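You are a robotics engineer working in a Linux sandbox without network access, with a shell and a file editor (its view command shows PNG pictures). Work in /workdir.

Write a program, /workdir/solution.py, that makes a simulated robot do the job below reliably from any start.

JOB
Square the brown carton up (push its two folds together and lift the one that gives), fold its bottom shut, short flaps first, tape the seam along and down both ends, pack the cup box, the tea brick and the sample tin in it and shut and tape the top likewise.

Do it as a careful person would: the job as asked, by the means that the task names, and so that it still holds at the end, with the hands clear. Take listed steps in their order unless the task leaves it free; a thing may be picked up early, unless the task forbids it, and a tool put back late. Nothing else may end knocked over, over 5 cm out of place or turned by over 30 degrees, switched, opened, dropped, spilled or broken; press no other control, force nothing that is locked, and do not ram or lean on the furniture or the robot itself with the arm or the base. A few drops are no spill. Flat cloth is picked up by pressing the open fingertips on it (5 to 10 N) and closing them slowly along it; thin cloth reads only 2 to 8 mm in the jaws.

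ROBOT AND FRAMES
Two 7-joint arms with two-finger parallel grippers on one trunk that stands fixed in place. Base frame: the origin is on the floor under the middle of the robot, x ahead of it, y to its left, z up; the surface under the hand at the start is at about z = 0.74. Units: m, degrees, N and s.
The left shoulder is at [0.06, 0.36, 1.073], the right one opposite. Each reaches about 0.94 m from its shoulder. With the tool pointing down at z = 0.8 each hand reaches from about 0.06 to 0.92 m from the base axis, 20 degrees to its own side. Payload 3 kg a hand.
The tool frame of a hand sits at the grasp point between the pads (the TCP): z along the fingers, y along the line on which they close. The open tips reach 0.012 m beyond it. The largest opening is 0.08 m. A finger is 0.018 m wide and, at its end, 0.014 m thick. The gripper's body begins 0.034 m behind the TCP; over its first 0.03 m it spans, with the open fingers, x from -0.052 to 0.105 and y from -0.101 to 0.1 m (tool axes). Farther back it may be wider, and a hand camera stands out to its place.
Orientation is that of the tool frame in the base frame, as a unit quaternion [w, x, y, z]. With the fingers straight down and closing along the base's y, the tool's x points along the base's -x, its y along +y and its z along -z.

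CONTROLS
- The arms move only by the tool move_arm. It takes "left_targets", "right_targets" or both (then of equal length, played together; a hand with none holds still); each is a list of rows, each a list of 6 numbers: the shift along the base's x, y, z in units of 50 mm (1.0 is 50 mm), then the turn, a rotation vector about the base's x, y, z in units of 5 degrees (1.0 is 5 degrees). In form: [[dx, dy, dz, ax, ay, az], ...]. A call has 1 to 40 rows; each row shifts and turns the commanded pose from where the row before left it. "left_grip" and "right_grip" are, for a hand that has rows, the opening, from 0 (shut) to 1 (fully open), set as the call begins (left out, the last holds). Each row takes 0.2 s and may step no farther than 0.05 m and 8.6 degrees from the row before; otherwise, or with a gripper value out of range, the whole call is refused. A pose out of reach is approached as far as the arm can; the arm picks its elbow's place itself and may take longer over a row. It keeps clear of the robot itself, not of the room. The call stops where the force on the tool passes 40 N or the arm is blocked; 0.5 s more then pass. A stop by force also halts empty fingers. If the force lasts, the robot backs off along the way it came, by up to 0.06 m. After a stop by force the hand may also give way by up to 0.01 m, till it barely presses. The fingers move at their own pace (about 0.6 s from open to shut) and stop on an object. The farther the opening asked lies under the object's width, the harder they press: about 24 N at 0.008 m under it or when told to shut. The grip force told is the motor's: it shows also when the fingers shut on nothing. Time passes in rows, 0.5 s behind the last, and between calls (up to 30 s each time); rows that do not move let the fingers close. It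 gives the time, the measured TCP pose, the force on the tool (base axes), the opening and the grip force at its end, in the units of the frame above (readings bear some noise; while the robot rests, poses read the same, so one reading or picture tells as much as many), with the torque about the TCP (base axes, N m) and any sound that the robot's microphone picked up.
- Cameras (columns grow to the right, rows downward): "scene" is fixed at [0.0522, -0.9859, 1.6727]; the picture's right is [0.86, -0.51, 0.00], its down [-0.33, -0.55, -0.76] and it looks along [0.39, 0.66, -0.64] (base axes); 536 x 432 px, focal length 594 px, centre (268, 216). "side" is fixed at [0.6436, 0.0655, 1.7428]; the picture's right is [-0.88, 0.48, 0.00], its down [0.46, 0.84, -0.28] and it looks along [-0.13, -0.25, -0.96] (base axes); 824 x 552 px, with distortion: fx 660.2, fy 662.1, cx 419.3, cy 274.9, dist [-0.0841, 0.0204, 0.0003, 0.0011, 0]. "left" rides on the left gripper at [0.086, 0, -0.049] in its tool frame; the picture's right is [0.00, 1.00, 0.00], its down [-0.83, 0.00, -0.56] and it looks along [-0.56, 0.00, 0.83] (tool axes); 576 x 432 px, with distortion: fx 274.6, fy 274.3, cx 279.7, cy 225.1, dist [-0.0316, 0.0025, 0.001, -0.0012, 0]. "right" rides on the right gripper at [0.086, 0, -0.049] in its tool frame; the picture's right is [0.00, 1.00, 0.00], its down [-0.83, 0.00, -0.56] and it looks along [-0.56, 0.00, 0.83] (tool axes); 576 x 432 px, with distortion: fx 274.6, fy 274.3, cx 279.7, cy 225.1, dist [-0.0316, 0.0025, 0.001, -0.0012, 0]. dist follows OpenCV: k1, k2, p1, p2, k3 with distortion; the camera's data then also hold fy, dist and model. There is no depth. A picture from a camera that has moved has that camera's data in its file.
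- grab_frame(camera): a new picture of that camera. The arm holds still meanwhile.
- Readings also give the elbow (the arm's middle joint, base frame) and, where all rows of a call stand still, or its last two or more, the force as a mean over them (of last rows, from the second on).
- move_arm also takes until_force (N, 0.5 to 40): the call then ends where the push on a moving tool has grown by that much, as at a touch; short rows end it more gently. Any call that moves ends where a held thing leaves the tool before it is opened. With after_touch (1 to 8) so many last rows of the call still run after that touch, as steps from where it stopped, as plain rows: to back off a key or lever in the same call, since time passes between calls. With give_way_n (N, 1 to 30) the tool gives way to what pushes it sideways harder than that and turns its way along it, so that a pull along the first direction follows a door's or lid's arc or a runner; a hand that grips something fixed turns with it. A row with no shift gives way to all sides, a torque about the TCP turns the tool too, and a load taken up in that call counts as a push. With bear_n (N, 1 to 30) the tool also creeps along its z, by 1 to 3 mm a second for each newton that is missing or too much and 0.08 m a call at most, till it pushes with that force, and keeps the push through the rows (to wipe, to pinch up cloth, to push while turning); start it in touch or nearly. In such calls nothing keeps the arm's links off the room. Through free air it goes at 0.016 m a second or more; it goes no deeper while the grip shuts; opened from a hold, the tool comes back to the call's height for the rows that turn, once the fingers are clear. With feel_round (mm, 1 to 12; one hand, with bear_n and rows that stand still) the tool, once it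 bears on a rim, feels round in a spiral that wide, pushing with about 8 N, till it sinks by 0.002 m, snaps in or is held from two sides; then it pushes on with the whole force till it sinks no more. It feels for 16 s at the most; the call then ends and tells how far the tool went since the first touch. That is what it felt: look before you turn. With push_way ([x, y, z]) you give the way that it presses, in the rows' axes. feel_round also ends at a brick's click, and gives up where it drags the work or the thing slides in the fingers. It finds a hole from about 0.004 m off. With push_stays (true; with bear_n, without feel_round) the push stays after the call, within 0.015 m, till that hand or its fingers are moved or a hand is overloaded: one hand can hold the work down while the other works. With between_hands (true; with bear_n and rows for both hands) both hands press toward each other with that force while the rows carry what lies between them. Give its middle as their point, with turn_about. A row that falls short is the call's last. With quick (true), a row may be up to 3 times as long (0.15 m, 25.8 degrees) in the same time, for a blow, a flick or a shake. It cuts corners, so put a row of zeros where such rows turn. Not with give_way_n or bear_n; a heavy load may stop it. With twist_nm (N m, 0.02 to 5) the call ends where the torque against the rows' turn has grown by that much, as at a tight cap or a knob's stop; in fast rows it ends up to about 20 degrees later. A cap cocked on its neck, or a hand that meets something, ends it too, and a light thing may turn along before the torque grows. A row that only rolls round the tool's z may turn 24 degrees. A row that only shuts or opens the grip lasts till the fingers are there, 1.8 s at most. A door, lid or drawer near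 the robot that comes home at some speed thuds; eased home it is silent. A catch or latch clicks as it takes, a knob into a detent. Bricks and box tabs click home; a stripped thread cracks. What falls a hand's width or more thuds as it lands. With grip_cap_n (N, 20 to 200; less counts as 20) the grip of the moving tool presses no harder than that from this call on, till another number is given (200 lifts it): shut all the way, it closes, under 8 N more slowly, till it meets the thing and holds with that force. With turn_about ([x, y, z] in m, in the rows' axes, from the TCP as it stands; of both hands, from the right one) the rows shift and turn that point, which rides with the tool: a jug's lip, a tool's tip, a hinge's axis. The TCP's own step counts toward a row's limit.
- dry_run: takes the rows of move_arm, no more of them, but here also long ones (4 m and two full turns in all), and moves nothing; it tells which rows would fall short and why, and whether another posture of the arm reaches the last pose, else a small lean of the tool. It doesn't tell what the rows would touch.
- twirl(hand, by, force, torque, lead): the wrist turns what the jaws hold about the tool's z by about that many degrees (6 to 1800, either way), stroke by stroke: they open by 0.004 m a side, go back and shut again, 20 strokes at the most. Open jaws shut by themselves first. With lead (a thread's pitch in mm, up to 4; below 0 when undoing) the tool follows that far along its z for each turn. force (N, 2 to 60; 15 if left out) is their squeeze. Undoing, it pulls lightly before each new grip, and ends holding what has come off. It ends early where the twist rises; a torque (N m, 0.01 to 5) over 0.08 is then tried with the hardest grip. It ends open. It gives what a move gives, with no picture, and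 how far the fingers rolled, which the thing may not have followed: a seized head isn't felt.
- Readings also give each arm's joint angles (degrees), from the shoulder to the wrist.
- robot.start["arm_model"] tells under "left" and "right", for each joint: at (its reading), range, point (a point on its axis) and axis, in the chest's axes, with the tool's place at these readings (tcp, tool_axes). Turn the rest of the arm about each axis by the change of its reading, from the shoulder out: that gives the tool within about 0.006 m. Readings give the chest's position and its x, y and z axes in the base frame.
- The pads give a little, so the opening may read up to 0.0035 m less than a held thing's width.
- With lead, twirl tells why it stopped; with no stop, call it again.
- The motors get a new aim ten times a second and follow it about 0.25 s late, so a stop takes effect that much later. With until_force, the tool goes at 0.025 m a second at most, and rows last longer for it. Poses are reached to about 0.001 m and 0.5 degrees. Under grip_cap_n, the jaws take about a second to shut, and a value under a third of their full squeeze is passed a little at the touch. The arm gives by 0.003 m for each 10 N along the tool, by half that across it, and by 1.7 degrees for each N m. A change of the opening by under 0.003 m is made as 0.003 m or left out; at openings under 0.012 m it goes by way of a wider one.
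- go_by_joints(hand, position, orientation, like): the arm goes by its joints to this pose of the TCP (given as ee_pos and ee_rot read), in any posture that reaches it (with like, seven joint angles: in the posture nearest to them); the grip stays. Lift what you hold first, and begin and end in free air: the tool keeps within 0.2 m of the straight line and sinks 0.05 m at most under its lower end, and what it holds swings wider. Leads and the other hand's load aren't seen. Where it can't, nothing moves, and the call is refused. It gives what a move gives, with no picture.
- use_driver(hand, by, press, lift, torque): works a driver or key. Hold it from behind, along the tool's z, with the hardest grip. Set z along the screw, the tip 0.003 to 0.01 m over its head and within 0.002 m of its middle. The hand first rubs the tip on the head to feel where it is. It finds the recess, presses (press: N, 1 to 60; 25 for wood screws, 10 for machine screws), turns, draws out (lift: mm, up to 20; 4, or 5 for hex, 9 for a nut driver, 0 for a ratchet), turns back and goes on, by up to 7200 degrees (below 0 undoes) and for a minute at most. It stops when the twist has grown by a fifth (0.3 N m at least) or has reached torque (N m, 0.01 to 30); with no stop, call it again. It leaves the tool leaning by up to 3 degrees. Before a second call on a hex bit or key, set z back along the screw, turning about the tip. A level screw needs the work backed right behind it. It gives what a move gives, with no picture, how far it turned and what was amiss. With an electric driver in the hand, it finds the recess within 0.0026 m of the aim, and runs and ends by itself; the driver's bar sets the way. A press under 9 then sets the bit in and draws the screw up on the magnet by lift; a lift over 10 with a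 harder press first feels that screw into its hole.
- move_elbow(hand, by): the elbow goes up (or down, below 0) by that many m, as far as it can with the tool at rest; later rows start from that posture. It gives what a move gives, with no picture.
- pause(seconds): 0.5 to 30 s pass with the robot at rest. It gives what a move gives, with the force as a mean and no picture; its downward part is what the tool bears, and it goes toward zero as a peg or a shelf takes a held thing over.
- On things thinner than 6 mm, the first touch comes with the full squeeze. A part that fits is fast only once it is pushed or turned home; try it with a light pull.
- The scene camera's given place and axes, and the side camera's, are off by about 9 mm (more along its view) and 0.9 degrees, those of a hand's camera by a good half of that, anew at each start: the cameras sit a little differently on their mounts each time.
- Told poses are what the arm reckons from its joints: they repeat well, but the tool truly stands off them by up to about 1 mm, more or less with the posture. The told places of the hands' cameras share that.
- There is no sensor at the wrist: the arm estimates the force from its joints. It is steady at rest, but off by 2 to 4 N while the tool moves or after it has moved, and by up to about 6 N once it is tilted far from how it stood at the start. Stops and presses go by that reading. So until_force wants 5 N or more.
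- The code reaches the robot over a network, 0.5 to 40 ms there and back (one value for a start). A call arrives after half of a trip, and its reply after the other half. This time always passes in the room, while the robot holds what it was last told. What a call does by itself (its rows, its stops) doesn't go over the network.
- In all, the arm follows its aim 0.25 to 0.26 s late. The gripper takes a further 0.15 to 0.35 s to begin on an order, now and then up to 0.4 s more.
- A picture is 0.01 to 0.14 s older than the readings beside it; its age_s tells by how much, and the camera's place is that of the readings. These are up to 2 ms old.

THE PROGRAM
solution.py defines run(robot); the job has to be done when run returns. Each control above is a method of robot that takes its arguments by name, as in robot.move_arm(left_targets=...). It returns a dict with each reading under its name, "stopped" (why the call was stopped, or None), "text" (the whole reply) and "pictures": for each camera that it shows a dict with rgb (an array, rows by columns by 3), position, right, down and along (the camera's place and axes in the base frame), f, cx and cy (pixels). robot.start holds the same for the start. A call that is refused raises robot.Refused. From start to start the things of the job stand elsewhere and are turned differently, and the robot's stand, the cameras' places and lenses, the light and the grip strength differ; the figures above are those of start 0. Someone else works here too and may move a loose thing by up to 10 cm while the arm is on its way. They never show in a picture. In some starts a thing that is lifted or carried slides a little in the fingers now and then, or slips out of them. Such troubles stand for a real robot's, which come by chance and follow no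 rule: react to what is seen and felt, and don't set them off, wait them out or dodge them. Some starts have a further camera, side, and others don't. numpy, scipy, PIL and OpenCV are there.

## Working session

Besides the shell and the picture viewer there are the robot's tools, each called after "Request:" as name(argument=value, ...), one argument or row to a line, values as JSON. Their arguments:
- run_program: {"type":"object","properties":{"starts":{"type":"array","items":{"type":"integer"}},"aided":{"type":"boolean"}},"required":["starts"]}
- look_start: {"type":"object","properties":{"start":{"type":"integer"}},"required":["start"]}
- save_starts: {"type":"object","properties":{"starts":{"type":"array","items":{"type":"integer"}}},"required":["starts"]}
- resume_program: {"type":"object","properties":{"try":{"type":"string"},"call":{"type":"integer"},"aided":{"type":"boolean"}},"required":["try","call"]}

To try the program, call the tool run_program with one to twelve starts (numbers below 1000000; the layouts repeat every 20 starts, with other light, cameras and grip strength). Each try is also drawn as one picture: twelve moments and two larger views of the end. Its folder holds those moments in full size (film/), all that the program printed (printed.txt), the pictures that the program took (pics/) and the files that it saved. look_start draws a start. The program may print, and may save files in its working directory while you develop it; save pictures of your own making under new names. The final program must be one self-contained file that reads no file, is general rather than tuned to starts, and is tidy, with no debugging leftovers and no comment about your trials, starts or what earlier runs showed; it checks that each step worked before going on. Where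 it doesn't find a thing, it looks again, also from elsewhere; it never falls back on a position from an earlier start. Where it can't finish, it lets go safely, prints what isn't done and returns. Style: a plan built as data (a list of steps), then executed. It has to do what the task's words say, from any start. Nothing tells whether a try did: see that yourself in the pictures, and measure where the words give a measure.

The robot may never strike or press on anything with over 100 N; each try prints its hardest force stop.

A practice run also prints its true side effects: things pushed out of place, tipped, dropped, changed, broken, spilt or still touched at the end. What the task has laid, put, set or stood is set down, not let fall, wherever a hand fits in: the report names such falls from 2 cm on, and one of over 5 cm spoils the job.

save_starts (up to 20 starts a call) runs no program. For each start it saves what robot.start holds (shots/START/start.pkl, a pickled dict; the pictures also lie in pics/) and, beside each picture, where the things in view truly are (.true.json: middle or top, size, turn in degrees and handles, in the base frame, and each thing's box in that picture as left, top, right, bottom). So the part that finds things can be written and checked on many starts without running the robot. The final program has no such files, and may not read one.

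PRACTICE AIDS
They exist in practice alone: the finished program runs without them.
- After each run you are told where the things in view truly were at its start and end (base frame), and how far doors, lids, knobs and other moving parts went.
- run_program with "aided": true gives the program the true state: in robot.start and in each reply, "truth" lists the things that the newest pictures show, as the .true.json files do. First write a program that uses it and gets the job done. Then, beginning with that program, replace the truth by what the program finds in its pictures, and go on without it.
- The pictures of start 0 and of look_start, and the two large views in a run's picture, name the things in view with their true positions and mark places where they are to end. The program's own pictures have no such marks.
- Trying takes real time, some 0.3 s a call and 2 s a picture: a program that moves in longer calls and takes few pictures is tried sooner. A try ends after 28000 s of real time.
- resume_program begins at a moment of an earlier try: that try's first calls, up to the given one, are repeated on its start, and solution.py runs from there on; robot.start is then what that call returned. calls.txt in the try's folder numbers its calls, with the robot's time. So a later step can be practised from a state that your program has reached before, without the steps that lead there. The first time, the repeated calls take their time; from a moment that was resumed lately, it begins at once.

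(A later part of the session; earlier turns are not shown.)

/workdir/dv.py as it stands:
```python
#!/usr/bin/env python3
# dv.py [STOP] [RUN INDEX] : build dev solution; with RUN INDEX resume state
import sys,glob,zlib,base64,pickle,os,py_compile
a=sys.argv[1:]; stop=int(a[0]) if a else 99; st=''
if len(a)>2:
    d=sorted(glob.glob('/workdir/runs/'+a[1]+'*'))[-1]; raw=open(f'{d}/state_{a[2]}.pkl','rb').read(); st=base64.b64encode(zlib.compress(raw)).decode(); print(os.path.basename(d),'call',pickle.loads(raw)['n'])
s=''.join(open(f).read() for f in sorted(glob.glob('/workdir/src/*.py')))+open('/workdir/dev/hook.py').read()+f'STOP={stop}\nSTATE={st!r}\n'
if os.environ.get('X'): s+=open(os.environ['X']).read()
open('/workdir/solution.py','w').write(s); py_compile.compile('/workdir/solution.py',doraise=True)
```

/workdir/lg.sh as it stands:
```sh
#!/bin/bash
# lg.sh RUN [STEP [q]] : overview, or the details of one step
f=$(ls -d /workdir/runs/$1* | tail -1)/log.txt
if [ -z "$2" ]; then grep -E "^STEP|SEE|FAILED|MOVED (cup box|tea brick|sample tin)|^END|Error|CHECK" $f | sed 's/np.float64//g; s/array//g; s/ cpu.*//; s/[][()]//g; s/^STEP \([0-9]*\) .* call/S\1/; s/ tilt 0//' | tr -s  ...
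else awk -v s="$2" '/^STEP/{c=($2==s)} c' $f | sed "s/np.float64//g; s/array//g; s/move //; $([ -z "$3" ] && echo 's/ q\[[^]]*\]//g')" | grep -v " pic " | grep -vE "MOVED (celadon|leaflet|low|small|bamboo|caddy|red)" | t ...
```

Request:
run_program(
  starts=[33],
  aided=true,
)

```text
start 33: the program ran to its end; ended at 40 s after 36 calls; force stops 0; side effects: none; picture: runs/062_start33/film.png
truly, at the start (base frame, m): brown carton middle [0.484, -0.242, 0.742], turned -135.0 degrees; cup box middle [0.355, 0.09, 0.762], turned 20.0 degrees; brown carton inside top [0.449, -0.207, 0.813], turned -135.0 degrees; tea brick middle [0.525, -0.01, 0.753], turned 78.0 degrees; sample tin middle [0.53, 0.101, 0.762], turned 121.0 degrees; brown carton left top flap middle [0.567, -0.283, 0.748], turned to 0.0 degrees (shut 90.0, open 0.0); brown carton front top flap middle [0.549, -0.307, 0.742], turned to 0.0 degrees (shut 90.0, open 0.0); brown carton back top flap middle [0.45, -0.406, 0.751], turned to 0.0 degrees (shut 90.0, open 0.0); brown carton left wall middle [0.505, -0.221, 0.748], turned to 2.0 degrees (shut 90.0, open 0.0); brown carton right top flap middle [0.426, -0.424, 0.744], turned to -0.0 degrees (shut 90.0, open 0.0); leaflet middle [0.793, -0.426, 0.873], turned -97.0 degrees; brown carton back wall middle [0.385, -0.341, 0.751], turned to 178.0 degrees (shut 90.0, open 0.0); small caddy middle [0.473, 0.215, 0.765], turned 90.0 degrees; brown carton right wall middle [0.364, -0.363, 0.744], turned to 2.0 degrees (shut 90.0, open 0.0); brown carton left bottom flap middle [0.444, -0.159, 0.748], turned to 0.0 degrees (shut 90.0, open 0.0); brown carton front bottom flap middle [0.419, -0.178, 0.742], turned to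 0.0 degrees (shut 90.0, open 0.0)
truly, at the end (base frame, m): cup box middle [0.355, 0.09, 0.762], turned 20.0 degrees; brown carton inside top [0.449, -0.207, 0.813], turned -135.0 degrees; tea brick middle [0.525, -0.01, 0.753], turned 78.0 degrees; sample tin middle [0.53, 0.101, 0.762], turned 121.0 degrees; leaflet middle [0.793, -0.426, 0.873], turned -97.0 degrees; celadon pitcher middle [0.555, 0.34, 0.766], turned -90.0 degrees; brown carton back top flap middle [0.45, -0.406, 0.751], turned to 0.0 degrees (shut 90.0, open 0.0); brown carton left top flap middle [0.567, -0.283, 0.748], turned to 0.0 degrees (shut 90.0, open 0.0); brown carton front top flap middle [0.549, -0.307, 0.742], turned to 0.0 degrees (shut 90.0, open 0.0); bamboo scoop middle [0.623, 0.29, 0.747], turned -90.0 degrees; caddy stopper middle [0.473, 0.29, 0.751], turned 90.0 degrees; brown carton right top flap middle [0.426, -0.424, 0.744], turned to -0.0 degrees (shut 90.0, open 0.0)
truly, parts that move: brown carton left top flap turns from 90 (shut) to 0 (open) degrees: 0 at the start, 0 to 0 on the way, 0 at the end; brown carton front top flap turns from 90 (shut) to 0 (open) degrees: 0 at the start, 0 to 0 on the way, 0 at the end; brown carton back top flap turns from 90 (shut) to 0 (open) degrees: 0 at the start, 0 to 0 on the way, 0 at the end; brown carton left wall turns from 90 (shut) to 0 (open) degrees: 2 at the start, 2 to 2 on the way, 2 at the end; brown carton right top flap turns from 90 (shut) to 0 (open) degrees: -0 at the start, -0 to -0 on the way, -0 at the end; brown carton back wall turns from 90 (shut) to 0 (open) degrees: 178 at the start, 178 to 178 on the way, 178 at the end; brown carton right wall turns from 90 (shut) to 0 (open) degrees: 2 at the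 start, 2 to 2 on the way, 2 at the end; brown carton left bottom flap turns from 90 (shut) to 0 (open) degrees: 0 at the start, 0 to 0 on the way, 0 at the end
All steps are done.
```

```bash
cd /workdir && ./lg.sh 062 0 q | grep -v locate
```

```text
STEP 0 survey the table call 0 t=0
 .1 3s l[0.401 0.415 1.182] F[0 0 0] g80 q[ 15 -31 -20 129 -6 95 -1] r[ 0.401 -0.415 1.182] F[ 0 0 -1] g80 q[ -3 -29 -6 129 0 94 -8] rw=2 
 .4 5s l[0.398 0.228 1.14 ] F[-1 0 0] g80 q[ 24 -33 -8 140 9 78 14] r[ 0.398 -0.228 1.14 ] F[ 0 -1 0] g80 q[ 6 -33 7 139 17 80 7] 
 .7 8s l[0.506 0.398 1.144] F[-2 -1 0] g80 q[ 31 -28 -30 133 -20 67 -78] r[ 0.506 -0.399 1.144] F[1 1 0] g80 q[ 12 -24 -14 134 -12 64 -86] 
 .10 10s l[0.589 0.312 1.149] F[-3 0 0] g80 q[ 42 -12 -31 121 -22 63 -115] r[ 0.589 -0.312 1.15 ] F[ 0 -1 -1] g80 q[ 21 -10 -11 121 -18 62 -118] 
 SEE {'carton': ((0.433), (-0.294), -135, (0.93)), 'tape gun': ((0.609), (-0.671), 5, (0.91)), 'cup box': ((0.354), (0.09), 20, (0.97)), 'tea brick': ((0.525), (-0.01), 7
 .13 18s l[0.453 0.364 1.135] F[0 0 0] g80 q[ 24 -24 -23 130 -4 84 4] r[ 0.453 -0.366 1.135] F[ 1 -2 0] g80 q[ 5 -22 -7 130 2 84 -2] 
 .16 20s l[0.45 0.178 1.094] F[-2 -1 0] g80 q[ 34 -21 -13 137 10 65 17] r[ 0.449 -0.179 1.094] F[ 1 -1 0] g80 q[ 14 -21 5 138 17 66 11] 
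 .19 23s l[0.555 0.346 1.098] F[-3 1 0] g80 q[ 37 -16 -33 131 -14 57 -78] r[ 0.555 -0.347 1.098] F[ 2 0 -1] g80 q[ 15 -14 -12 132 -6 55 -83] 
 .22 25s l[0.637 0.259 1.103] F[-3 1 0] g80 q[ 44 2 -31 114 -13 59 -116] r[ 0.637 -0.261 1.102] F[ 0 0 -1] g80 q[ 20 2 -8 113 -14 59 -116] 
 SEE {'carton': ((0.432), (-0.294), -135, (0.86)), 'tape gun': ((0.608), (-0.672), 5, (0.91)), 'cup box': ((0.354), (0.09), 20, (0.95)), 'tea brick': ((0.525), (-0.01), 7
 .25 34s l[0.379 0.515 1.201] F[-1 0 2] g80 q[ 16 -32 -31 124 -14 100 -10] r[ 0.379 -0.516 1.201] F[-1 -2 0] g80 q[ -3 -28 -17 124 -8 98 -18] 
 .28 35s l[0.376 0.33 1.159] F[-2 0 0] g80 q[ 21 -40 -17 140 1 87 8] r[ 0.376 -0.33 1.159] F[ 1 -1 1] g80 q[ 4 -38 -4 140 8 88 -1] 
 .31 38s l[0.486 0.501 1.163] F[-3 -1 -1] g80 q[ 37 -36 -43 131 -31 73 -84] r[ 0.486 -0.502 1.163] F[ 0 0 -1] g80 q[ 15 -28 -27 132 -19 68 -94] 
 .34 40s l[0.571 0.413 1.169] F[-2 0 -1] g80 q[ 54 -24 -48 123 -34 68 -117] r[ 0.57 -0.414 1.169] F[ 1 0 -1] g80 q[ 26 -17 -26 124 -22 62 -126] 
 SEE {'carton': ((0.433), (-0.293), -135, (0.94)), 'tape gun': ((0.609), (-0.671), 5, (0.94)), 'cup box': ((0.354), (0.091), 20, (0.97)), 'tea brick': ((0.526), (-0.009),
 layout [ 0.5 -0.172 0.74 ] [ 0.488 -0.068 0.74 ] edge 0.2520000000000001 {'carton': ((0.433), (-0.293), -135), 'tape gun': ((0.609), (-0.671), 5), 'cup box': ((0.354), (
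END call 36 None rw=2
```

```bash
cd /workdir; ./dv.py
```

```text
(no output)
```

Request:
run_program(
  starts=[40,42,43,45,47,49,50,52],
  aided=true,
)

```text
start 40: the program ran to its end; ended at 606 s after 433 calls; force stops 0; side effects: none; picture: runs/063_start40/film.png
truly, at the start (base frame, m): brown carton middle [0.513, -0.225, 0.742], turned -171.0 degrees; cup box middle [0.471, 0.122, 0.762], turned -135.0 degrees; brown carton inside top [0.504, -0.177, 0.813], turned -171.0 degrees; tea brick middle [0.636, 0.083, 0.753], turned 57.0 degrees; sample tin middle [0.515, -0.01, 0.762], turned -36.0 degrees; leaflet middle [0.804, 0.23, 0.873], turned -90.0 degrees; brown carton left top flap middle [0.557, -0.307, 0.748], turned to 0.0 degrees (shut 90.0, open 0.0); leaflet middle [0.804, -0.325, 0.873], turned -90.0 degrees; brown carton front top flap middle [0.528, -0.316, 0.742], turned to 0.0 degrees (shut 90.0, open 0.0); brown carton left wall middle [0.542, -0.221, 0.748], turned to 2.0 degrees (shut 90.0, open 0.0); celadon strainer middle [0.555, 0.295, 0.752], turned 90.0 degrees; small caddy middle [0.473, 0.265, 0.765], turned 90.0 degrees; bamboo scoop middle [0.623, 0.34, 0.747], turned -90.0 degrees; red tape gun middle [0.454, -0.548, 0.769], turned 5.0 degrees; brown carton back top flap middle [0.39, -0.338, 0.751], turned to 0.0 degrees (shut 90.0, open 0.0); brown carton left bottom flap middle [0.528, -0.134, 0.748], turned to 0.0 degrees (shut 90.0, open 0.0)
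truly, at the end (base frame, m): brown carton middle [0.518, -0.097, 0.866], turned 27.0 degrees; cup box middle [0.403, 0.164, 0.762], turned 180.0 degrees; brown carton inside top [0.485, -0.033, 0.916], turned 27.0 degrees; tea brick middle [0.626, 0.165, 0.753], turned 180.0 degrees; sample tin middle [0.548, 0.218, 0.762], turned -36.0 degrees; brown carton front bottom flap middle [0.505, -0.072, 0.945], turned to 50.4 degrees (shut 90.0, open 0.0); brown carton back bottom flap middle [0.471, 0.01, 0.945], turned to 49.9 degrees (shut 90.0, open 0.0); brown carton right bottom flap middle [0.546, 0.0, 0.918], turned to 90.4 degrees (shut 90.0, open 0.0); brown carton left bottom flap middle [0.43, -0.062, 0.918], turned to 90.3 degrees (shut 90.0, open 0.0); brown carton back wall middle [0.459, 0.034, 0.866], turned to 92.8 degrees (shut 90.0, open 0.0); brown carton right wall middle [0.579, 0.015, 0.866], turned to 87.2 degrees (shut 90.0, open 0.0); brown carton left wall middle [0.397, -0.077, 0.866], turned to 87.2 degrees (shut 90.0, open 0.0); red tape gun middle [0.58, -0.359, 0.789], turned -125.0 degrees; brown carton front top flap middle [0.517, -0.096, 0.775], turned to 1.2 degrees (shut 90.0, open 0.0); brown carton back top flap middle [0.459, 0.034, 0.775], turned to -0.1 degrees (shut 90.0, open 0.0)
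truly, parts that move: brown carton left top flap turns from 90 (shut) to 0 (open) degrees: 0 at the start, 0 to 0 on the way, 0 at the end; brown carton front top flap turns from 90 (shut) to 0 (open) degrees: 0 at the start, 0 to 1.6 on the way, 1.2 at the end; brown carton left wall turns from 90 (shut) to 0 (open) degrees: 2 at the start, 2 to 135 on the way, 87.2 at the end; brown carton back top flap turns from 90 (shut) to 0 (open) degrees: 0 at the start, -0.9 to 0.9 on the way, -0.1 at the end; brown carton left bottom flap turns from 90 (shut) to 0 (open) degrees: 0 at the start, 0 to 149.6 on the way, 90.3 at the end; brown carton back wall turns from 90 (shut) to 0 (open) degrees: 178 at the start, 45 to 178 on the way, 92.8 at the end; brown carton back bottom flap turns from 90 (shut) to 0 (open) degrees: 0 at the start, -0.5 to 85.5 on the way, 49.9 at the end; brown carton right bottom flap turns from 90 (shut) to 0 (open) degrees: -0 at the start, -0 to 149.6 on the way, 90.4 at the end
make room for the carton: the sample tin slipped out of the fingers
tape the bottom: the tape gun slipped out of the fingers
tape the bottom: the tape gun was not found
tape the bottom: the tape gun was not found
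tape the bottom: the tape gun was not found
tape the bottom: the tape gun was not found
tape the bottom: the tape gun was not found
tape the bottom: the tape gun was not found
Not done: tape the bottom; set it straight; roll it onto its end; roll it upright; open its top wide; pack the cup box; pack the tea brick; pack the sample tin; fold the short top flaps; fold the long top flaps; set it for taping the top; tape the top

start 42: the program ran to its end; ended at 251 s after 167 calls; force stops 1, the hardest at 40 N; side effects: none; picture: runs/063_start42/film.png
truly, at the start (base frame, m): brown carton middle [0.546, -0.23, 0.742], turned -164.0 degrees; cup box middle [0.606, -0.028, 0.762], turned -166.0 degrees; brown carton inside top [0.533, -0.182, 0.813], turned -164.0 degrees; tea brick middle [0.457, -0.019, 0.753], turned -98.0 degrees; sample tin middle [0.467, 0.099, 0.762], turned 72.0 degrees; brown carton left top flap middle [0.599, -0.306, 0.748], turned to 0.0 degrees (shut 90.0, open 0.0); brown carton front top flap middle [0.571, -0.317, 0.742], turned to 0.0 degrees (shut 90.0, open 0.0); leaflet middle [0.854, 0.23, 0.873], turned -90.0 degrees; brown carton back top flap middle [0.436, -0.355, 0.751], turned to 0.0 degrees (shut 90.0, open 0.0); brown carton left wall middle [0.575, -0.221, 0.748], turned to 2.0 degrees (shut 90.0, open 0.0); red tape gun middle [0.56, -0.545, 0.769], turned 11.0 degrees; celadon strainer middle [0.605, 0.295, 0.752], turned 90.0 degrees; small caddy middle [0.523, 0.265, 0.765], turned 90.0 degrees; brown carton back wall middle [0.411, -0.267, 0.751], turned to 178.0 degrees (shut 90.0, open 0.0); bamboo scoop middle [0.673, 0.34, 0.747], turned -90.0 degrees; leaflet middle [0.839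, -0.339, 0.873], turned -88.0 degrees
truly, at the end (base frame, m): cup box middle [0.622, 0.236, 0.762], turned 176.0 degrees; brown carton inside top [0.46, 0.109, 0.813], turned -93.0 degrees; tea brick middle [0.432, 0.265, 0.753], turned -93.0 degrees; sample tin middle [0.704, 0.198, 0.762], turned 132.0 degrees; brown carton back wall middle [0.502, -0.014, 0.816], turned to 149.8 degrees (shut 90.0, open 0.0); brown carton back top flap middle [0.593, -0.02, 0.816], turned to 0.0 degrees (shut 90.0, open 0.0); brown carton left wall middle [0.511, 0.147, 0.781], turned to 30.2 degrees (shut 90.0, open 0.0); brown carton back bottom flap middle [0.411, -0.009, 0.816], turned to 0.0 degrees (shut 90.0, open 0.0); brown carton left top flap middle [0.599, 0.142, 0.78], turned to 0.8 degrees (shut 90.0, open 0.0); brown carton left bottom flap middle [0.424, 0.152, 0.781], turned to 0.2 degrees (shut 90.0, open 0.0); brown carton right wall middle [0.5, -0.055, 0.777], turned to 30.2 degrees (shut 90.0, open 0.0); brown carton right top flap middle [0.587, -0.06, 0.777], turned to 0.0 degrees (shut 90.0, open 0.0); small caddy middle [0.523, 0.274, 0.765], turned 107.0 degrees
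truly, parts that move: brown carton left top flap turns from 90 (shut) to 0 (open) degrees: 0 at the start, 0 to 0.8 on the way, 0.8 at the end; brown carton front top flap turns from 90 (shut) to 0 (open) degrees: 0 at the start, 0 to 0.4 on the way, 0.4 at the end; brown carton back top flap turns from 90 (shut) to 0 (open) degrees: 0 at the start, 0 to 0 on the way, 0 at the end; brown carton left wall turns from 90 (shut) to 0 (open) degrees: 2 at the start, 2 to 87.8 on the way, 30.2 at the end; brown carton back wall turns from 90 (shut) to 0 (open) degrees: 178 at the start, 92.2 to 178 on the way, 149.8 at the end; brown carton back bottom flap turns from 90 (shut) to 0 (open) degrees: 0 at the start, 0 to 0 on the way, 0 at the end; brown carton right bottom flap turns from 90 (shut) to 0 (open) degrees: -0 at the start, -0 to 0.1 on the way, 0 at the end; brown carton front bottom flap turns from 90 (shut) to 0 (open) degrees: 0 at the start, 0 to 0.1 on the way, 0.1 at the end
square the carton up: stopped in row 2 (right hand): the force on the tool passed its limit at 40 N (the readings are from after the stop); the commanded pose is now the measured one
Not done: square the carton up; stand it bottom up; fold the short bottom flaps; turn its seam away from the robot; fold the long bottom flaps; set it for taping the bottom; tape the bottom; set it straight; roll it onto its end; roll it upright; open its top wide; pack the cup box; pack the tea brick; pack the sample tin; fold the short top flaps; fold the long top flaps; set it for taping the top; tape the top

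start 43: the program ran to its end; ended at 683 s after 343 calls; force stops 0; side effects: cup box was let fall 2 cm into its place; sample tin was let fall 3 cm into its place; picture: runs/063_start43/film.png
truly, at the start (base frame, m): brown carton middle [0.537, 0.001, 0.742], turned -110.0 degrees; cup box middle [0.384, 0.186, 0.762], turned 69.0 degrees; brown carton inside top [0.491, 0.018, 0.813], turned -110.0 degrees; tea brick middle [0.489, 0.195, 0.753], turned -63.0 degrees; sample tin middle [0.638, 0.195, 0.762], turned 50.0 degrees; small caddy middle [0.523, 0.415, 0.765], turned 90.0 degrees; celadon strainer middle [0.605, 0.445, 0.752], turned 90.0 degrees; caddy stopper middle [0.523, 0.49, 0.751], turned 90.0 degrees; celadon cup middle [0.445, 0.47, 0.755], turned 90.0 degrees; celadon pitcher middle [0.605, 0.54, 0.766], turned -90.0 degrees; bamboo scoop middle [0.673, 0.49, 0.747], turned -90.0 degrees; clay lid rest middle [0.37, 0.425, 0.753], turned 90.0 degrees; celadon cup middle [0.445, 0.55, 0.755], turned 90.0 degrees; brown carton back top flap middle [0.575, -0.162, 0.751], turned to 0.0 degrees (shut 90.0, open 0.0); brown carton back wall middle [0.489, -0.13, 0.751], turned to 178.0 degrees (shut 90.0, open 0.0); brown carton front top flap middle [0.623, -0.031, 0.742], turned to 0.0 degrees (shut 90.0, open 0.0)
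truly, at the end (base frame, m): brown carton middle [0.523, -0.087, 0.797], turned -153.0 degrees; cup box middle [0.521, -0.012, 0.769], turned 26.0 degrees; brown carton inside top [0.491, -0.022, 0.748], turned -153.0 degrees; tea brick middle [0.481, -0.026, 0.801], turned -62.0 degrees; sample tin middle [0.44, -0.059, 0.769], turned -26.0 degrees; brown carton left top flap middle [0.548, 0.005, 0.849], turned to 90.0 degrees (shut 90.0, open 0.0); brown carton right top flap middle [0.428, -0.052, 0.849], turned to 90.0 degrees (shut 90.0, open 0.0); brown carton back top flap middle [0.469, 0.007, 0.853], turned to 90.3 degrees (shut 90.0, open 0.0); brown carton front top flap middle [0.507, -0.055, 0.853], turned to 90.3 degrees (shut 90.0, open 0.0); brown carton left wall middle [0.579, 0.022, 0.797], turned to 87.7 degrees (shut 90.0, open 0.0); brown carton right wall middle [0.397, -0.07, 0.797], turned to 87.7 degrees (shut 90.0, open 0.0); brown carton back wall middle [0.453, 0.039, 0.797], turned to 92.3 degrees (shut 90.0, open 0.0); red tape gun middle [0.491, -0.319, 0.769], turned 7.0 degrees; brown carton left bottom flap middle [0.548, 0.005, 0.745], turned to 89.7 degrees (shut 90.0, open 0.0); brown carton back bottom flap middle [0.469, 0.007, 0.742], turned to 90.0 degrees (shut 90.0, open 0.0); brown carton front bottom flap middle [0.507, -0.055, 0.742], turned to 90.0 degrees (shut 90.0, open 0.0)
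truly, parts that move: brown carton back top flap turns from 90 (shut) to 0 (open) degrees: 0 at the start, -97.9 to 90.3 on the way, 90.3 at the end; brown carton back wall turns from 90 (shut) to 0 (open) degrees: 178 at the start, 45 to 178 on the way, 92.3 at the end; brown carton front top flap turns from 90 (shut) to 0 (open) degrees: 0 at the start, -97.9 to 90.4 on the way, 90.3 at the end; brown carton right bottom flap turns from 90 (shut) to 0 (open) degrees: -0 at the start, -0 to 149.8 on the way, 89.7 at the end; brown carton right wall turns from 90 (shut) to 0 (open) degrees: 2 at the start, 2 to 135 on the way, 87.7 at the end; brown carton back bottom flap turns from 90 (shut) to 0 (open) degrees: 0 at the start, 0 to 90.4 on the way, 90 at the end; brown carton left bottom flap turns from 90 (shut) to 0 (open) degrees: 0 at the start, 0 to 150.1 on the way, 89.7 at the end; brown carton front bottom flap turns from 90 (shut) to 0 (open) degrees: 0 at the start, -0.2 to 90.4 on the way, 90 at the end
All steps are done.

start 45: the program ran to its end; ended at 697 s after 351 calls; force stops 0; side effects: cup box was let fall 2 cm into its place; sample tin was let fall 4 cm into its place; picture: runs/063_start45/film.png
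truly, at the start (base frame, m): brown carton middle [0.433, 0.02, 0.742], turned -72.0 degrees; cup box middle [0.403, 0.327, 0.762], turned -169.0 degrees; brown carton inside top [0.386, 0.005, 0.813], turned -72.0 degrees; tea brick middle [0.498, 0.201, 0.753], turned -138.0 degrees; sample tin middle [0.643, 0.142, 0.762], turned -63.0 degrees; small caddy middle [0.473, 0.415, 0.765], turned 90.0 degrees; celadon strainer middle [0.555, 0.445, 0.752], turned 90.0 degrees; caddy stopper middle [0.473, 0.49, 0.751], turned 90.0 degrees; celadon pitcher middle [0.555, 0.54, 0.766], turned -90.0 degrees; brown carton back wall middle [0.476, -0.113, 0.751], turned to 178.0 degrees (shut 90.0, open 0.0); brown carton back bottom flap middle [0.389, -0.141, 0.751], turned to 0.0 degrees (shut 90.0, open 0.0); brown carton left wall middle [0.424, 0.049, 0.748], turned to 2.0 degrees (shut 90.0, open 0.0); brown carton left bottom flap middle [0.341, 0.022, 0.748], turned to 0.0 degrees (shut 90.0, open 0.0); brown carton front bottom flap middle [0.346, -0.008, 0.742], turned to 0.0 degrees (shut 90.0, open 0.0); bamboo scoop middle [0.623, 0.49, 0.747], turned -90.0 degrees; celadon cup middle [0.395, 0.47, 0.755], turned 90.0 degrees
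truly, at the end (base frame, m): brown carton middle [0.516, -0.076, 0.797], turned -153.0 degrees; cup box middle [0.512, 0.001, 0.769], turned -153.0 degrees; brown carton inside top [0.484, -0.012, 0.748], turned -153.0 degrees; tea brick middle [0.475, -0.017, 0.801], turned -63.0 degrees; sample tin middle [0.428, -0.041, 0.769], turned -109.0 degrees; brown carton left top flap middle [0.542, 0.016, 0.849], turned to 90.0 degrees (shut 90.0, open 0.0); brown carton right top flap middle [0.422, -0.041, 0.849], turned to 90.0 degrees (shut 90.0, open 0.0); brown carton back top flap middle [0.463, 0.018, 0.853], turned to 90.3 degrees (shut 90.0, open 0.0); brown carton front top flap middle [0.5, -0.044, 0.853], turned to 90.3 degrees (shut 90.0, open 0.0); brown carton left wall middle [0.573, 0.033, 0.797], turned to 87.6 degrees (shut 90.0, open 0.0); brown carton right wall middle [0.391, -0.058, 0.797], turned to 87.6 degrees (shut 90.0, open 0.0); brown carton back wall middle [0.447, 0.05, 0.797], turned to 92.4 degrees (shut 90.0, open 0.0); red tape gun middle [0.475, -0.305, 0.769], turned -6.0 degrees; brown carton left bottom flap middle [0.542, 0.016, 0.745], turned to 89.7 degrees (shut 90.0, open 0.0); brown carton back bottom flap middle [0.463, 0.018, 0.742], turned to 90.0 degrees (shut 90.0, open 0.0); brown carton front bottom flap middle [0.5, -0.044, 0.742], turned to 90.0 degrees (shut 90.0, open 0.0)
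truly, parts that move: brown carton back wall turns from 90 (shut) to 0 (open) degrees: 178 at the start, 45 to 178 on the way, 92.4 at the end; brown carton back bottom flap turns from 90 (shut) to 0 (open) degrees: 0 at the start, -0.4 to 90.3 on the way, 90 at the end; brown carton left wall turns from 90 (shut) to 0 (open) degrees: 2 at the start, 2 to 135 on the way, 87.6 at the end; brown carton left bottom flap turns from 90 (shut) to 0 (open) degrees: 0 at the start, 0 to 149.2 on the way, 89.7 at the end; brown carton front bottom flap turns from 90 (shut) to 0 (open) degrees: 0 at the start, -0.3 to 90.4 on the way, 90 at the end; brown carton right bottom flap turns from 90 (shut) to 0 (open) degrees: -0 at the start, -0 to 149.5 on the way, 89.7 at the end; brown carton right wall turns from 90 (shut) to 0 (open) degrees: 2 at the start, 2 to 135 on the way, 87.6 at the end; brown carton left top flap turns from 90 (shut) to 0 (open) degrees: 0 at the start, -1.6 to 143.8 on the way, 90 at the end
All steps are done.

start 47: the program ran to its end; ended at 683 s after 343 calls; force stops 0; side effects: sample tin was let fall 4 cm into its place; picture: runs/063_start47/film.png
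truly, at the start (base frame, m): brown carton middle [0.553, -0.133, 0.742], turned -88.0 degrees; cup box middle [0.451, 0.045, 0.762], turned 121.0 degrees; brown carton inside top [0.504, -0.135, 0.813], turned -88.0 degrees; tea brick middle [0.56, 0.068, 0.753], turned -93.0 degrees; sample tin middle [0.645, 0.033, 0.762], turned -83.0 degrees; brown carton back wall middle [0.558, -0.273, 0.751], turned to 178.0 degrees (shut 90.0, open 0.0); brown carton back top flap middle [0.65, -0.27, 0.751], turned to 0.0 degrees (shut 90.0, open 0.0); brown carton back bottom flap middle [0.467, -0.276, 0.751], turned to 0.0 degrees (shut 90.0, open 0.0); red tape gun middle [0.553, -0.468, 0.769], turned 6.0 degrees; brown carton left wall middle [0.552, -0.103, 0.748], turned to 2.0 degrees (shut 90.0, open 0.0); brown carton front top flap middle [0.645, -0.13, 0.742], turned to 0.0 degrees (shut 90.0, open 0.0); brown carton front bottom flap middle [0.462, -0.136, 0.742], turned to 0.0 degrees (shut 90.0, open 0.0); brown carton left top flap middle [0.64, -0.1, 0.748], turned to 0.0 degrees (shut 90.0, open 0.0); small caddy middle [0.573, 0.265, 0.765], turned 90.0 degrees; brown carton left bottom flap middle [0.465, -0.106, 0.748], turned to 0.0 degrees (shut 90.0, open 0.0); celadon cup middle [0.495, 0.32, 0.755], turned 90.0 degrees
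truly, at the end (base frame, m): brown carton middle [0.524, -0.096, 0.797], turned -153.0 degrees; cup box middle [0.519, -0.019, 0.769], turned -153.0 degrees; brown carton inside top [0.491, -0.032, 0.748], turned -153.0 degrees; tea brick middle [0.483, -0.036, 0.801], turned -62.0 degrees; sample tin middle [0.437, -0.062, 0.769], turned -118.0 degrees; brown carton left top flap middle [0.548, -0.004, 0.849], turned to 90.0 degrees (shut 90.0, open 0.0); brown carton right top flap middle [0.429, -0.062, 0.849], turned to 90.0 degrees (shut 90.0, open 0.0); brown carton back top flap middle [0.47, -0.002, 0.853], turned to 90.3 degrees (shut 90.0, open 0.0); brown carton front top flap middle [0.507, -0.064, 0.853], turned to 90.3 degrees (shut 90.0, open 0.0); brown carton left wall middle [0.579, 0.013, 0.797], turned to 87.7 degrees (shut 90.0, open 0.0); brown carton right wall middle [0.398, -0.079, 0.797], turned to 87.7 degrees (shut 90.0, open 0.0); brown carton back wall middle [0.454, 0.03, 0.797], turned to 92.3 degrees (shut 90.0, open 0.0); small caddy middle [0.573, 0.265, 0.765], turned 90.0 degrees; brown carton left bottom flap middle [0.548, -0.004, 0.745], turned to 89.7 degrees (shut 90.0, open 0.0); celadon strainer middle [0.655, 0.295, 0.752], turned 90.0 degrees; celadon cup middle [0.495, 0.32, 0.755], turned 90.0 degrees
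truly, parts that move: brown carton back wall turns from 90 (shut) to 0 (open) degrees: 178 at the start, 45 to 178 on the way, 92.3 at the end; brown carton back top flap turns from 90 (shut) to 0 (open) degrees: 0 at the start, -98.8 to 90.3 on the way, 90.3 at the end; brown carton back bottom flap turns from 90 (shut) to 0 (open) degrees: 0 at the start, 0 to 90.4 on the way, 90 at the end; brown carton left wall turns from 90 (shut) to 0 (open) degrees: 2 at the start, 2 to 135 on the way, 87.7 at the end; brown carton front top flap turns from 90 (shut) to 0 (open) degrees: 0 at the start, -98 to 90.3 on the way, 90.3 at the end; brown carton front bottom flap turns from 90 (shut) to 0 (open) degrees: 0 at the start, -0.3 to 90.4 on the way, 90 at the end; brown carton left top flap turns from 90 (shut) to 0 (open) degrees: 0 at the start, -1.6 to 144 on the way, 90 at the end; brown carton left bottom flap turns from 90 (shut) to 0 (open) degrees: 0 at the start, 0 to 149.8 on the way, 89.7 at the end
All steps are done.

start 49: the program ran to its end; ended at 664 s after 351 calls; force stops 1, the hardest at 52 N; side effects: carton right is still touched; cup box was let fall 4 cm into its place; sample tin was let fall 3 cm into its place; picture: runs/063_start49/film.png
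truly, at the start (base frame, m): brown carton middle [0.494, -0.015, 0.742], turned -83.0 degrees; cup box middle [0.445, 0.173, 0.762], turned -141.0 degrees; brown carton inside top [0.444, -0.021, 0.813], turned -83.0 degrees; tea brick middle [0.65, 0.197, 0.753], turned 31.0 degrees; sample tin middle [0.755, 0.118, 0.762], turned -88.0 degrees; clay lid rest middle [0.42, 0.375, 0.753], turned 90.0 degrees; brown carton back wall middle [0.51, -0.154, 0.751], turned to 178.0 degrees (shut 90.0, open 0.0); brown carton right wall middle [0.513, -0.184, 0.744], turned to 2.0 degrees (shut 90.0, open 0.0); brown carton back top flap middle [0.601, -0.144, 0.751], turned to 0.0 degrees (shut 90.0, open 0.0); small caddy middle [0.573, 0.365, 0.765], turned 90.0 degrees; celadon cup middle [0.495, 0.42, 0.755], turned 90.0 degrees; brown carton back bottom flap middle [0.419, -0.165, 0.751], turned to 0.0 degrees (shut 90.0, open 0.0); brown carton right bottom flap middle [0.427, -0.194, 0.744], turned to -0.0 degrees (shut 90.0, open 0.0); celadon cup middle [0.42, 0.46, 0.755], turned 90.0 degrees; caddy stopper middle [0.573, 0.44, 0.751], turned 90.0 degrees; celadon cup middle [0.495, 0.5, 0.755], turned 90.0 degrees
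truly, at the end (base frame, m): brown carton middle [0.317, -0.191, 0.79], turned -151.0 degrees; cup box middle [0.317, -0.11, 0.755], turned 34.0 degrees; brown carton inside top [0.32, -0.125, 0.733], turned -151.0 degrees; tea brick middle [0.264, -0.117, 0.759], turned 120.0 degrees; sample tin middle [0.248, -0.148, 0.709], turned -128.0 degrees; brown carton left wall middle [0.366, -0.084, 0.825], turned to 87.6 degrees (shut 90.0, open 0.0)
truly, parts that move: brown carton back wall turns from 90 (shut) to 0 (open) degrees: 178 at the start, 45 to 178 on the way, 92.4 at the end; brown carton right wall turns from 90 (shut) to 0 (open) degrees: 2 at the start, 2 to 135 on the way, 87.6 at the end; brown carton back top flap turns from 90 (shut) to 0 (open) degrees: 0 at the start, -126.6 to 90.3 on the way, 90 at the end; brown carton back bottom flap turns from 90 (shut) to 0 (open) degrees: 0 at the start, -1.2 to 90.4 on the way, 89.9 at the end; brown carton right bottom flap turns from 90 (shut) to 0 (open) degrees: -0 at the start, -0 to 149.6 on the way, 89.7 at the end; brown carton front bottom flap turns from 90 (shut) to 0 (open) degrees: 0 at the start, 0 to 90.4 on the way, 89.9 at the end; brown carton right top flap turns from 90 (shut) to 0 (open) degrees: -0 at the start, -3.3 to 143.6 on the way, 89.8 at the end; brown carton left wall turns from 90 (shut) to 0 (open) degrees: 2 at the start, 2 to 135 on the way, 87.6 at the end
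pack the tea brick: the tea brick slipped out of the fingers
tape the top: stopped in row 18 (right hand): the force on the tool passed its limit at 52 N (the readings are from after the stop); the commanded pose is now the measured one
tape the top: the carton is not as it should be
Not done: tape the top

start 50: the program ran to its end; ended at 1132 s after 533 calls; force stops 1, the hardest at 40 N; side effects: cup box was let fall 4 cm into its place; sample tin was let fall 4 cm into its place; picture: runs/063_start50/film.png
truly, at the start (base frame, m): brown carton middle [0.517, -0.262, 0.742], turned -91.0 degrees; cup box middle [0.328, 0.006, 0.762], turned -3.0 degrees; brown carton inside top [0.468, -0.261, 0.813], turned -91.0 degrees; tea brick middle [0.51, 0.041, 0.753], turned -78.0 degrees; sample tin middle [0.609, -0.065, 0.762], turned 31.0 degrees; brown carton back bottom flap middle [0.424, -0.401, 0.751], turned to 0.0 degrees (shut 90.0, open 0.0); brown carton back wall middle [0.515, -0.402, 0.751], turned to 178.0 degrees (shut 90.0, open 0.0); small caddy middle [0.473, 0.215, 0.765], turned 90.0 degrees; red tape gun middle [0.52, -0.601, 0.769], turned 5.0 degrees; brown carton back top flap middle [0.607, -0.403, 0.751], turned to 0.0 degrees (shut 90.0, open 0.0); brown carton front bottom flap middle [0.426, -0.261, 0.742], turned to 0.0 degrees (shut 90.0, open 0.0); celadon strainer middle [0.555, 0.245, 0.752], turned 90.0 degrees; brown carton left bottom flap middle [0.43, -0.231, 0.748], turned to 0.0 degrees (shut 90.0, open 0.0); brown carton left wall middle [0.518, -0.232, 0.748], turned to 2.0 degrees (shut 90.0, open 0.0); celadon cup middle [0.395, 0.27, 0.755], turned 90.0 degrees; clay lid rest middle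 [0.32, 0.225, 0.753], turned 90.0 degrees
truly, at the end (base frame, m): brown carton middle [0.524, -0.096, 0.797], turned -153.0 degrees; cup box middle [0.516, -0.025, 0.769], turned 26.0 degrees; brown carton inside top [0.492, -0.032, 0.748], turned -153.0 degrees; tea brick middle [0.486, -0.034, 0.802], turned 118.0 degrees; sample tin middle [0.441, -0.061, 0.769], turned 57.0 degrees; brown carton right top flap middle [0.43, -0.062, 0.849], turned to 90.0 degrees (shut 90.0, open 0.0); brown carton left top flap middle [0.549, -0.005, 0.849], turned to 90.0 degrees (shut 90.0, open 0.0); brown carton back top flap middle [0.471, -0.003, 0.853], turned to 90.3 degrees (shut 90.0, open 0.0); brown carton front top flap middle [0.508, -0.065, 0.853], turned to 90.3 degrees (shut 90.0, open 0.0); brown carton right wall middle [0.398, -0.079, 0.797], turned to 87.5 degrees (shut 90.0, open 0.0); brown carton left wall middle [0.581, 0.012, 0.797], turned to 87.5 degrees (shut 90.0, open 0.0); brown carton back wall middle [0.455, 0.029, 0.797], turned to 92.5 degrees (shut 90.0, open 0.0); small caddy middle [0.473, 0.215, 0.765], turned 90.0 degrees; celadon strainer middle [0.555, 0.245, 0.752], turned 90.0 degrees; leaflet middle [0.804, 0.18, 0.873], turned -90.0 degrees; brown carton left bottom flap middle [0.549, -0.005, 0.745], turned to 89.7 degrees (shut 90.0, open 0.0)
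truly, parts that move: brown carton back bottom flap turns from 90 (shut) to 0 (open) degrees: 0 at the start, 0 to 90.4 on the way, 90 at the end; brown carton back wall turns from 90 (shut) to 0 (open) degrees: 178 at the start, 45 to 178 on the way, 92.5 at the end; brown carton back top flap turns from 90 (shut) to 0 (open) degrees: 0 at the start, -97.2 to 90.3 on the way, 90.3 at the end; brown carton front bottom flap turns from 90 (shut) to 0 (open) degrees: 0 at the start, -0.1 to 90.3 on the way, 90 at the end; brown carton left bottom flap turns from 90 (shut) to 0 (open) degrees: 0 at the start, 0 to 149.8 on the way, 89.7 at the end; brown carton left wall turns from 90 (shut) to 0 (open) degrees: 2 at the start, 2 to 135 on the way, 87.5 at the end; brown carton left top flap turns from 90 (shut) to 0 (open) degrees: 0 at the start, -1.5 to 144.3 on the way, 90 at the end; brown carton front top flap turns from 90 (shut) to 0 (open) degrees: 0 at the start, -99.5 to 90.3 on the way, 90.3 at the end
square the carton up: stopped in row 3 (left hand): the force on the tool passed its limit at 40 N (the readings are from after the stop); the commanded pose is now the measured one
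All steps are done.

start 52: the program ran to its end; ended at 707 s after 362 calls; force stops 0; side effects: cup box was let fall 4 cm into its place; sample tin was let fall 4 cm into its place; picture: runs/063_start52/film.png
truly, at the start (base frame, m): brown carton middle [0.48, -0.124, 0.742], turned 12.0 degrees; cup box middle [0.399, 0.124, 0.762], turned 77.0 degrees; brown carton inside top [0.49, -0.172, 0.813], turned 12.0 degrees; tea brick middle [0.494, 0.164, 0.753], turned -94.0 degrees; sample tin middle [0.687, 0.106, 0.762], turned -46.0 degrees; red tape gun middle [0.536, -0.42, 0.769], turned 24.0 degrees; brown carton back top flap middle [0.598, -0.006, 0.751], turned to 0.0 degrees (shut 90.0, open 0.0); brown carton back bottom flap middle [0.635, -0.184, 0.751], turned to 0.0 degrees (shut 90.0, open 0.0); brown carton front bottom flap middle [0.499, -0.213, 0.742], turned to 0.0 degrees (shut 90.0, open 0.0); brown carton right bottom flap middle [0.664, -0.174, 0.744], turned to -0.0 degrees (shut 90.0, open 0.0); leaflet middle [0.84, -0.181, 0.873], turned -91.0 degrees; brown carton left bottom flap middle [0.468, -0.216, 0.748], turned to 0.0 degrees (shut 90.0, open 0.0); small caddy middle [0.523, 0.365, 0.765], turned 90.0 degrees; brown carton back wall middle [0.616, -0.095, 0.751], turned to 178.0 degrees (shut 90.0, open 0.0); brown carton front top flap middle [0.461, -0.035, 0.742], turned to 0.0 degrees (shut 90.0, open 0.0); leaflet middle [0.854, 0.33, 0.873], turned -90.0 degrees
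truly, at the end (base frame, m): brown carton middle [0.524, -0.096, 0.797], turned -153.0 degrees; cup box middle [0.519, -0.028, 0.769], turned -154.0 degrees; brown carton inside top [0.492, -0.032, 0.748], turned -153.0 degrees; tea brick middle [0.486, -0.036, 0.802], turned -64.0 degrees; sample tin middle [0.44, -0.062, 0.769], turned -108.0 degrees; brown carton left top flap middle [0.549, -0.005, 0.849], turned to 90.0 degrees (shut 90.0, open 0.0); brown carton right top flap middle [0.43, -0.061, 0.849], turned to 90.0 degrees (shut 90.0, open 0.0); brown carton back top flap middle [0.471, -0.002, 0.853], turned to 90.3 degrees (shut 90.0, open 0.0); brown carton front top flap middle [0.508, -0.064, 0.853], turned to 90.3 degrees (shut 90.0, open 0.0); brown carton left wall middle [0.58, 0.013, 0.797], turned to 87.6 degrees (shut 90.0, open 0.0); brown carton right wall middle [0.398, -0.079, 0.797], turned to 87.6 degrees (shut 90.0, open 0.0); brown carton back wall middle [0.455, 0.03, 0.797], turned to 92.4 degrees (shut 90.0, open 0.0); brown carton left bottom flap middle [0.549, -0.005, 0.745], turned to 89.7 degrees (shut 90.0, open 0.0); brown carton back bottom flap middle [0.471, -0.002, 0.742], turned to 90.0 degrees (shut 90.0, open 0.0); brown carton front bottom flap middle [0.508, -0.064, 0.742], turned to 90.0 degrees (shut 90.0, open 0.0); small caddy middle [0.523, 0.365, 0.765], turned 90.0 degrees
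truly, parts that move: brown carton back top flap turns from 90 (shut) to 0 (open) degrees: 0 at the start, -96.7 to 90.3 on the way, 90.3 at the end; brown carton back bottom flap turns from 90 (shut) to 0 (open) degrees: 0 at the start, -0.6 to 90.3 on the way, 90 at the end; brown carton front bottom flap turns from 90 (shut) to 0 (open) degrees: 0 at the start, 0 to 90.3 on the way, 90 at the end; brown carton right bottom flap turns from 90 (shut) to 0 (open) degrees: -0 at the start, -0 to 149.6 on the way, 89.7 at the end; brown carton left bottom flap turns from 90 (shut) to 0 (open) degrees: 0 at the start, 0 to 149.2 on the way, 89.7 at the end; brown carton back wall turns from 90 (shut) to 0 (open) degrees: 178 at the start, 45 to 178 on the way, 92.4 at the end; brown carton front top flap turns from 90 (shut) to 0 (open) degrees: 0 at the start, -97.6 to 90.3 on the way, 90.3 at the end; brown carton left wall turns from 90 (shut) to 0 (open) degrees: 2 at the start, 2 to 135 on the way, 87.6 at the end
All steps are done.
```

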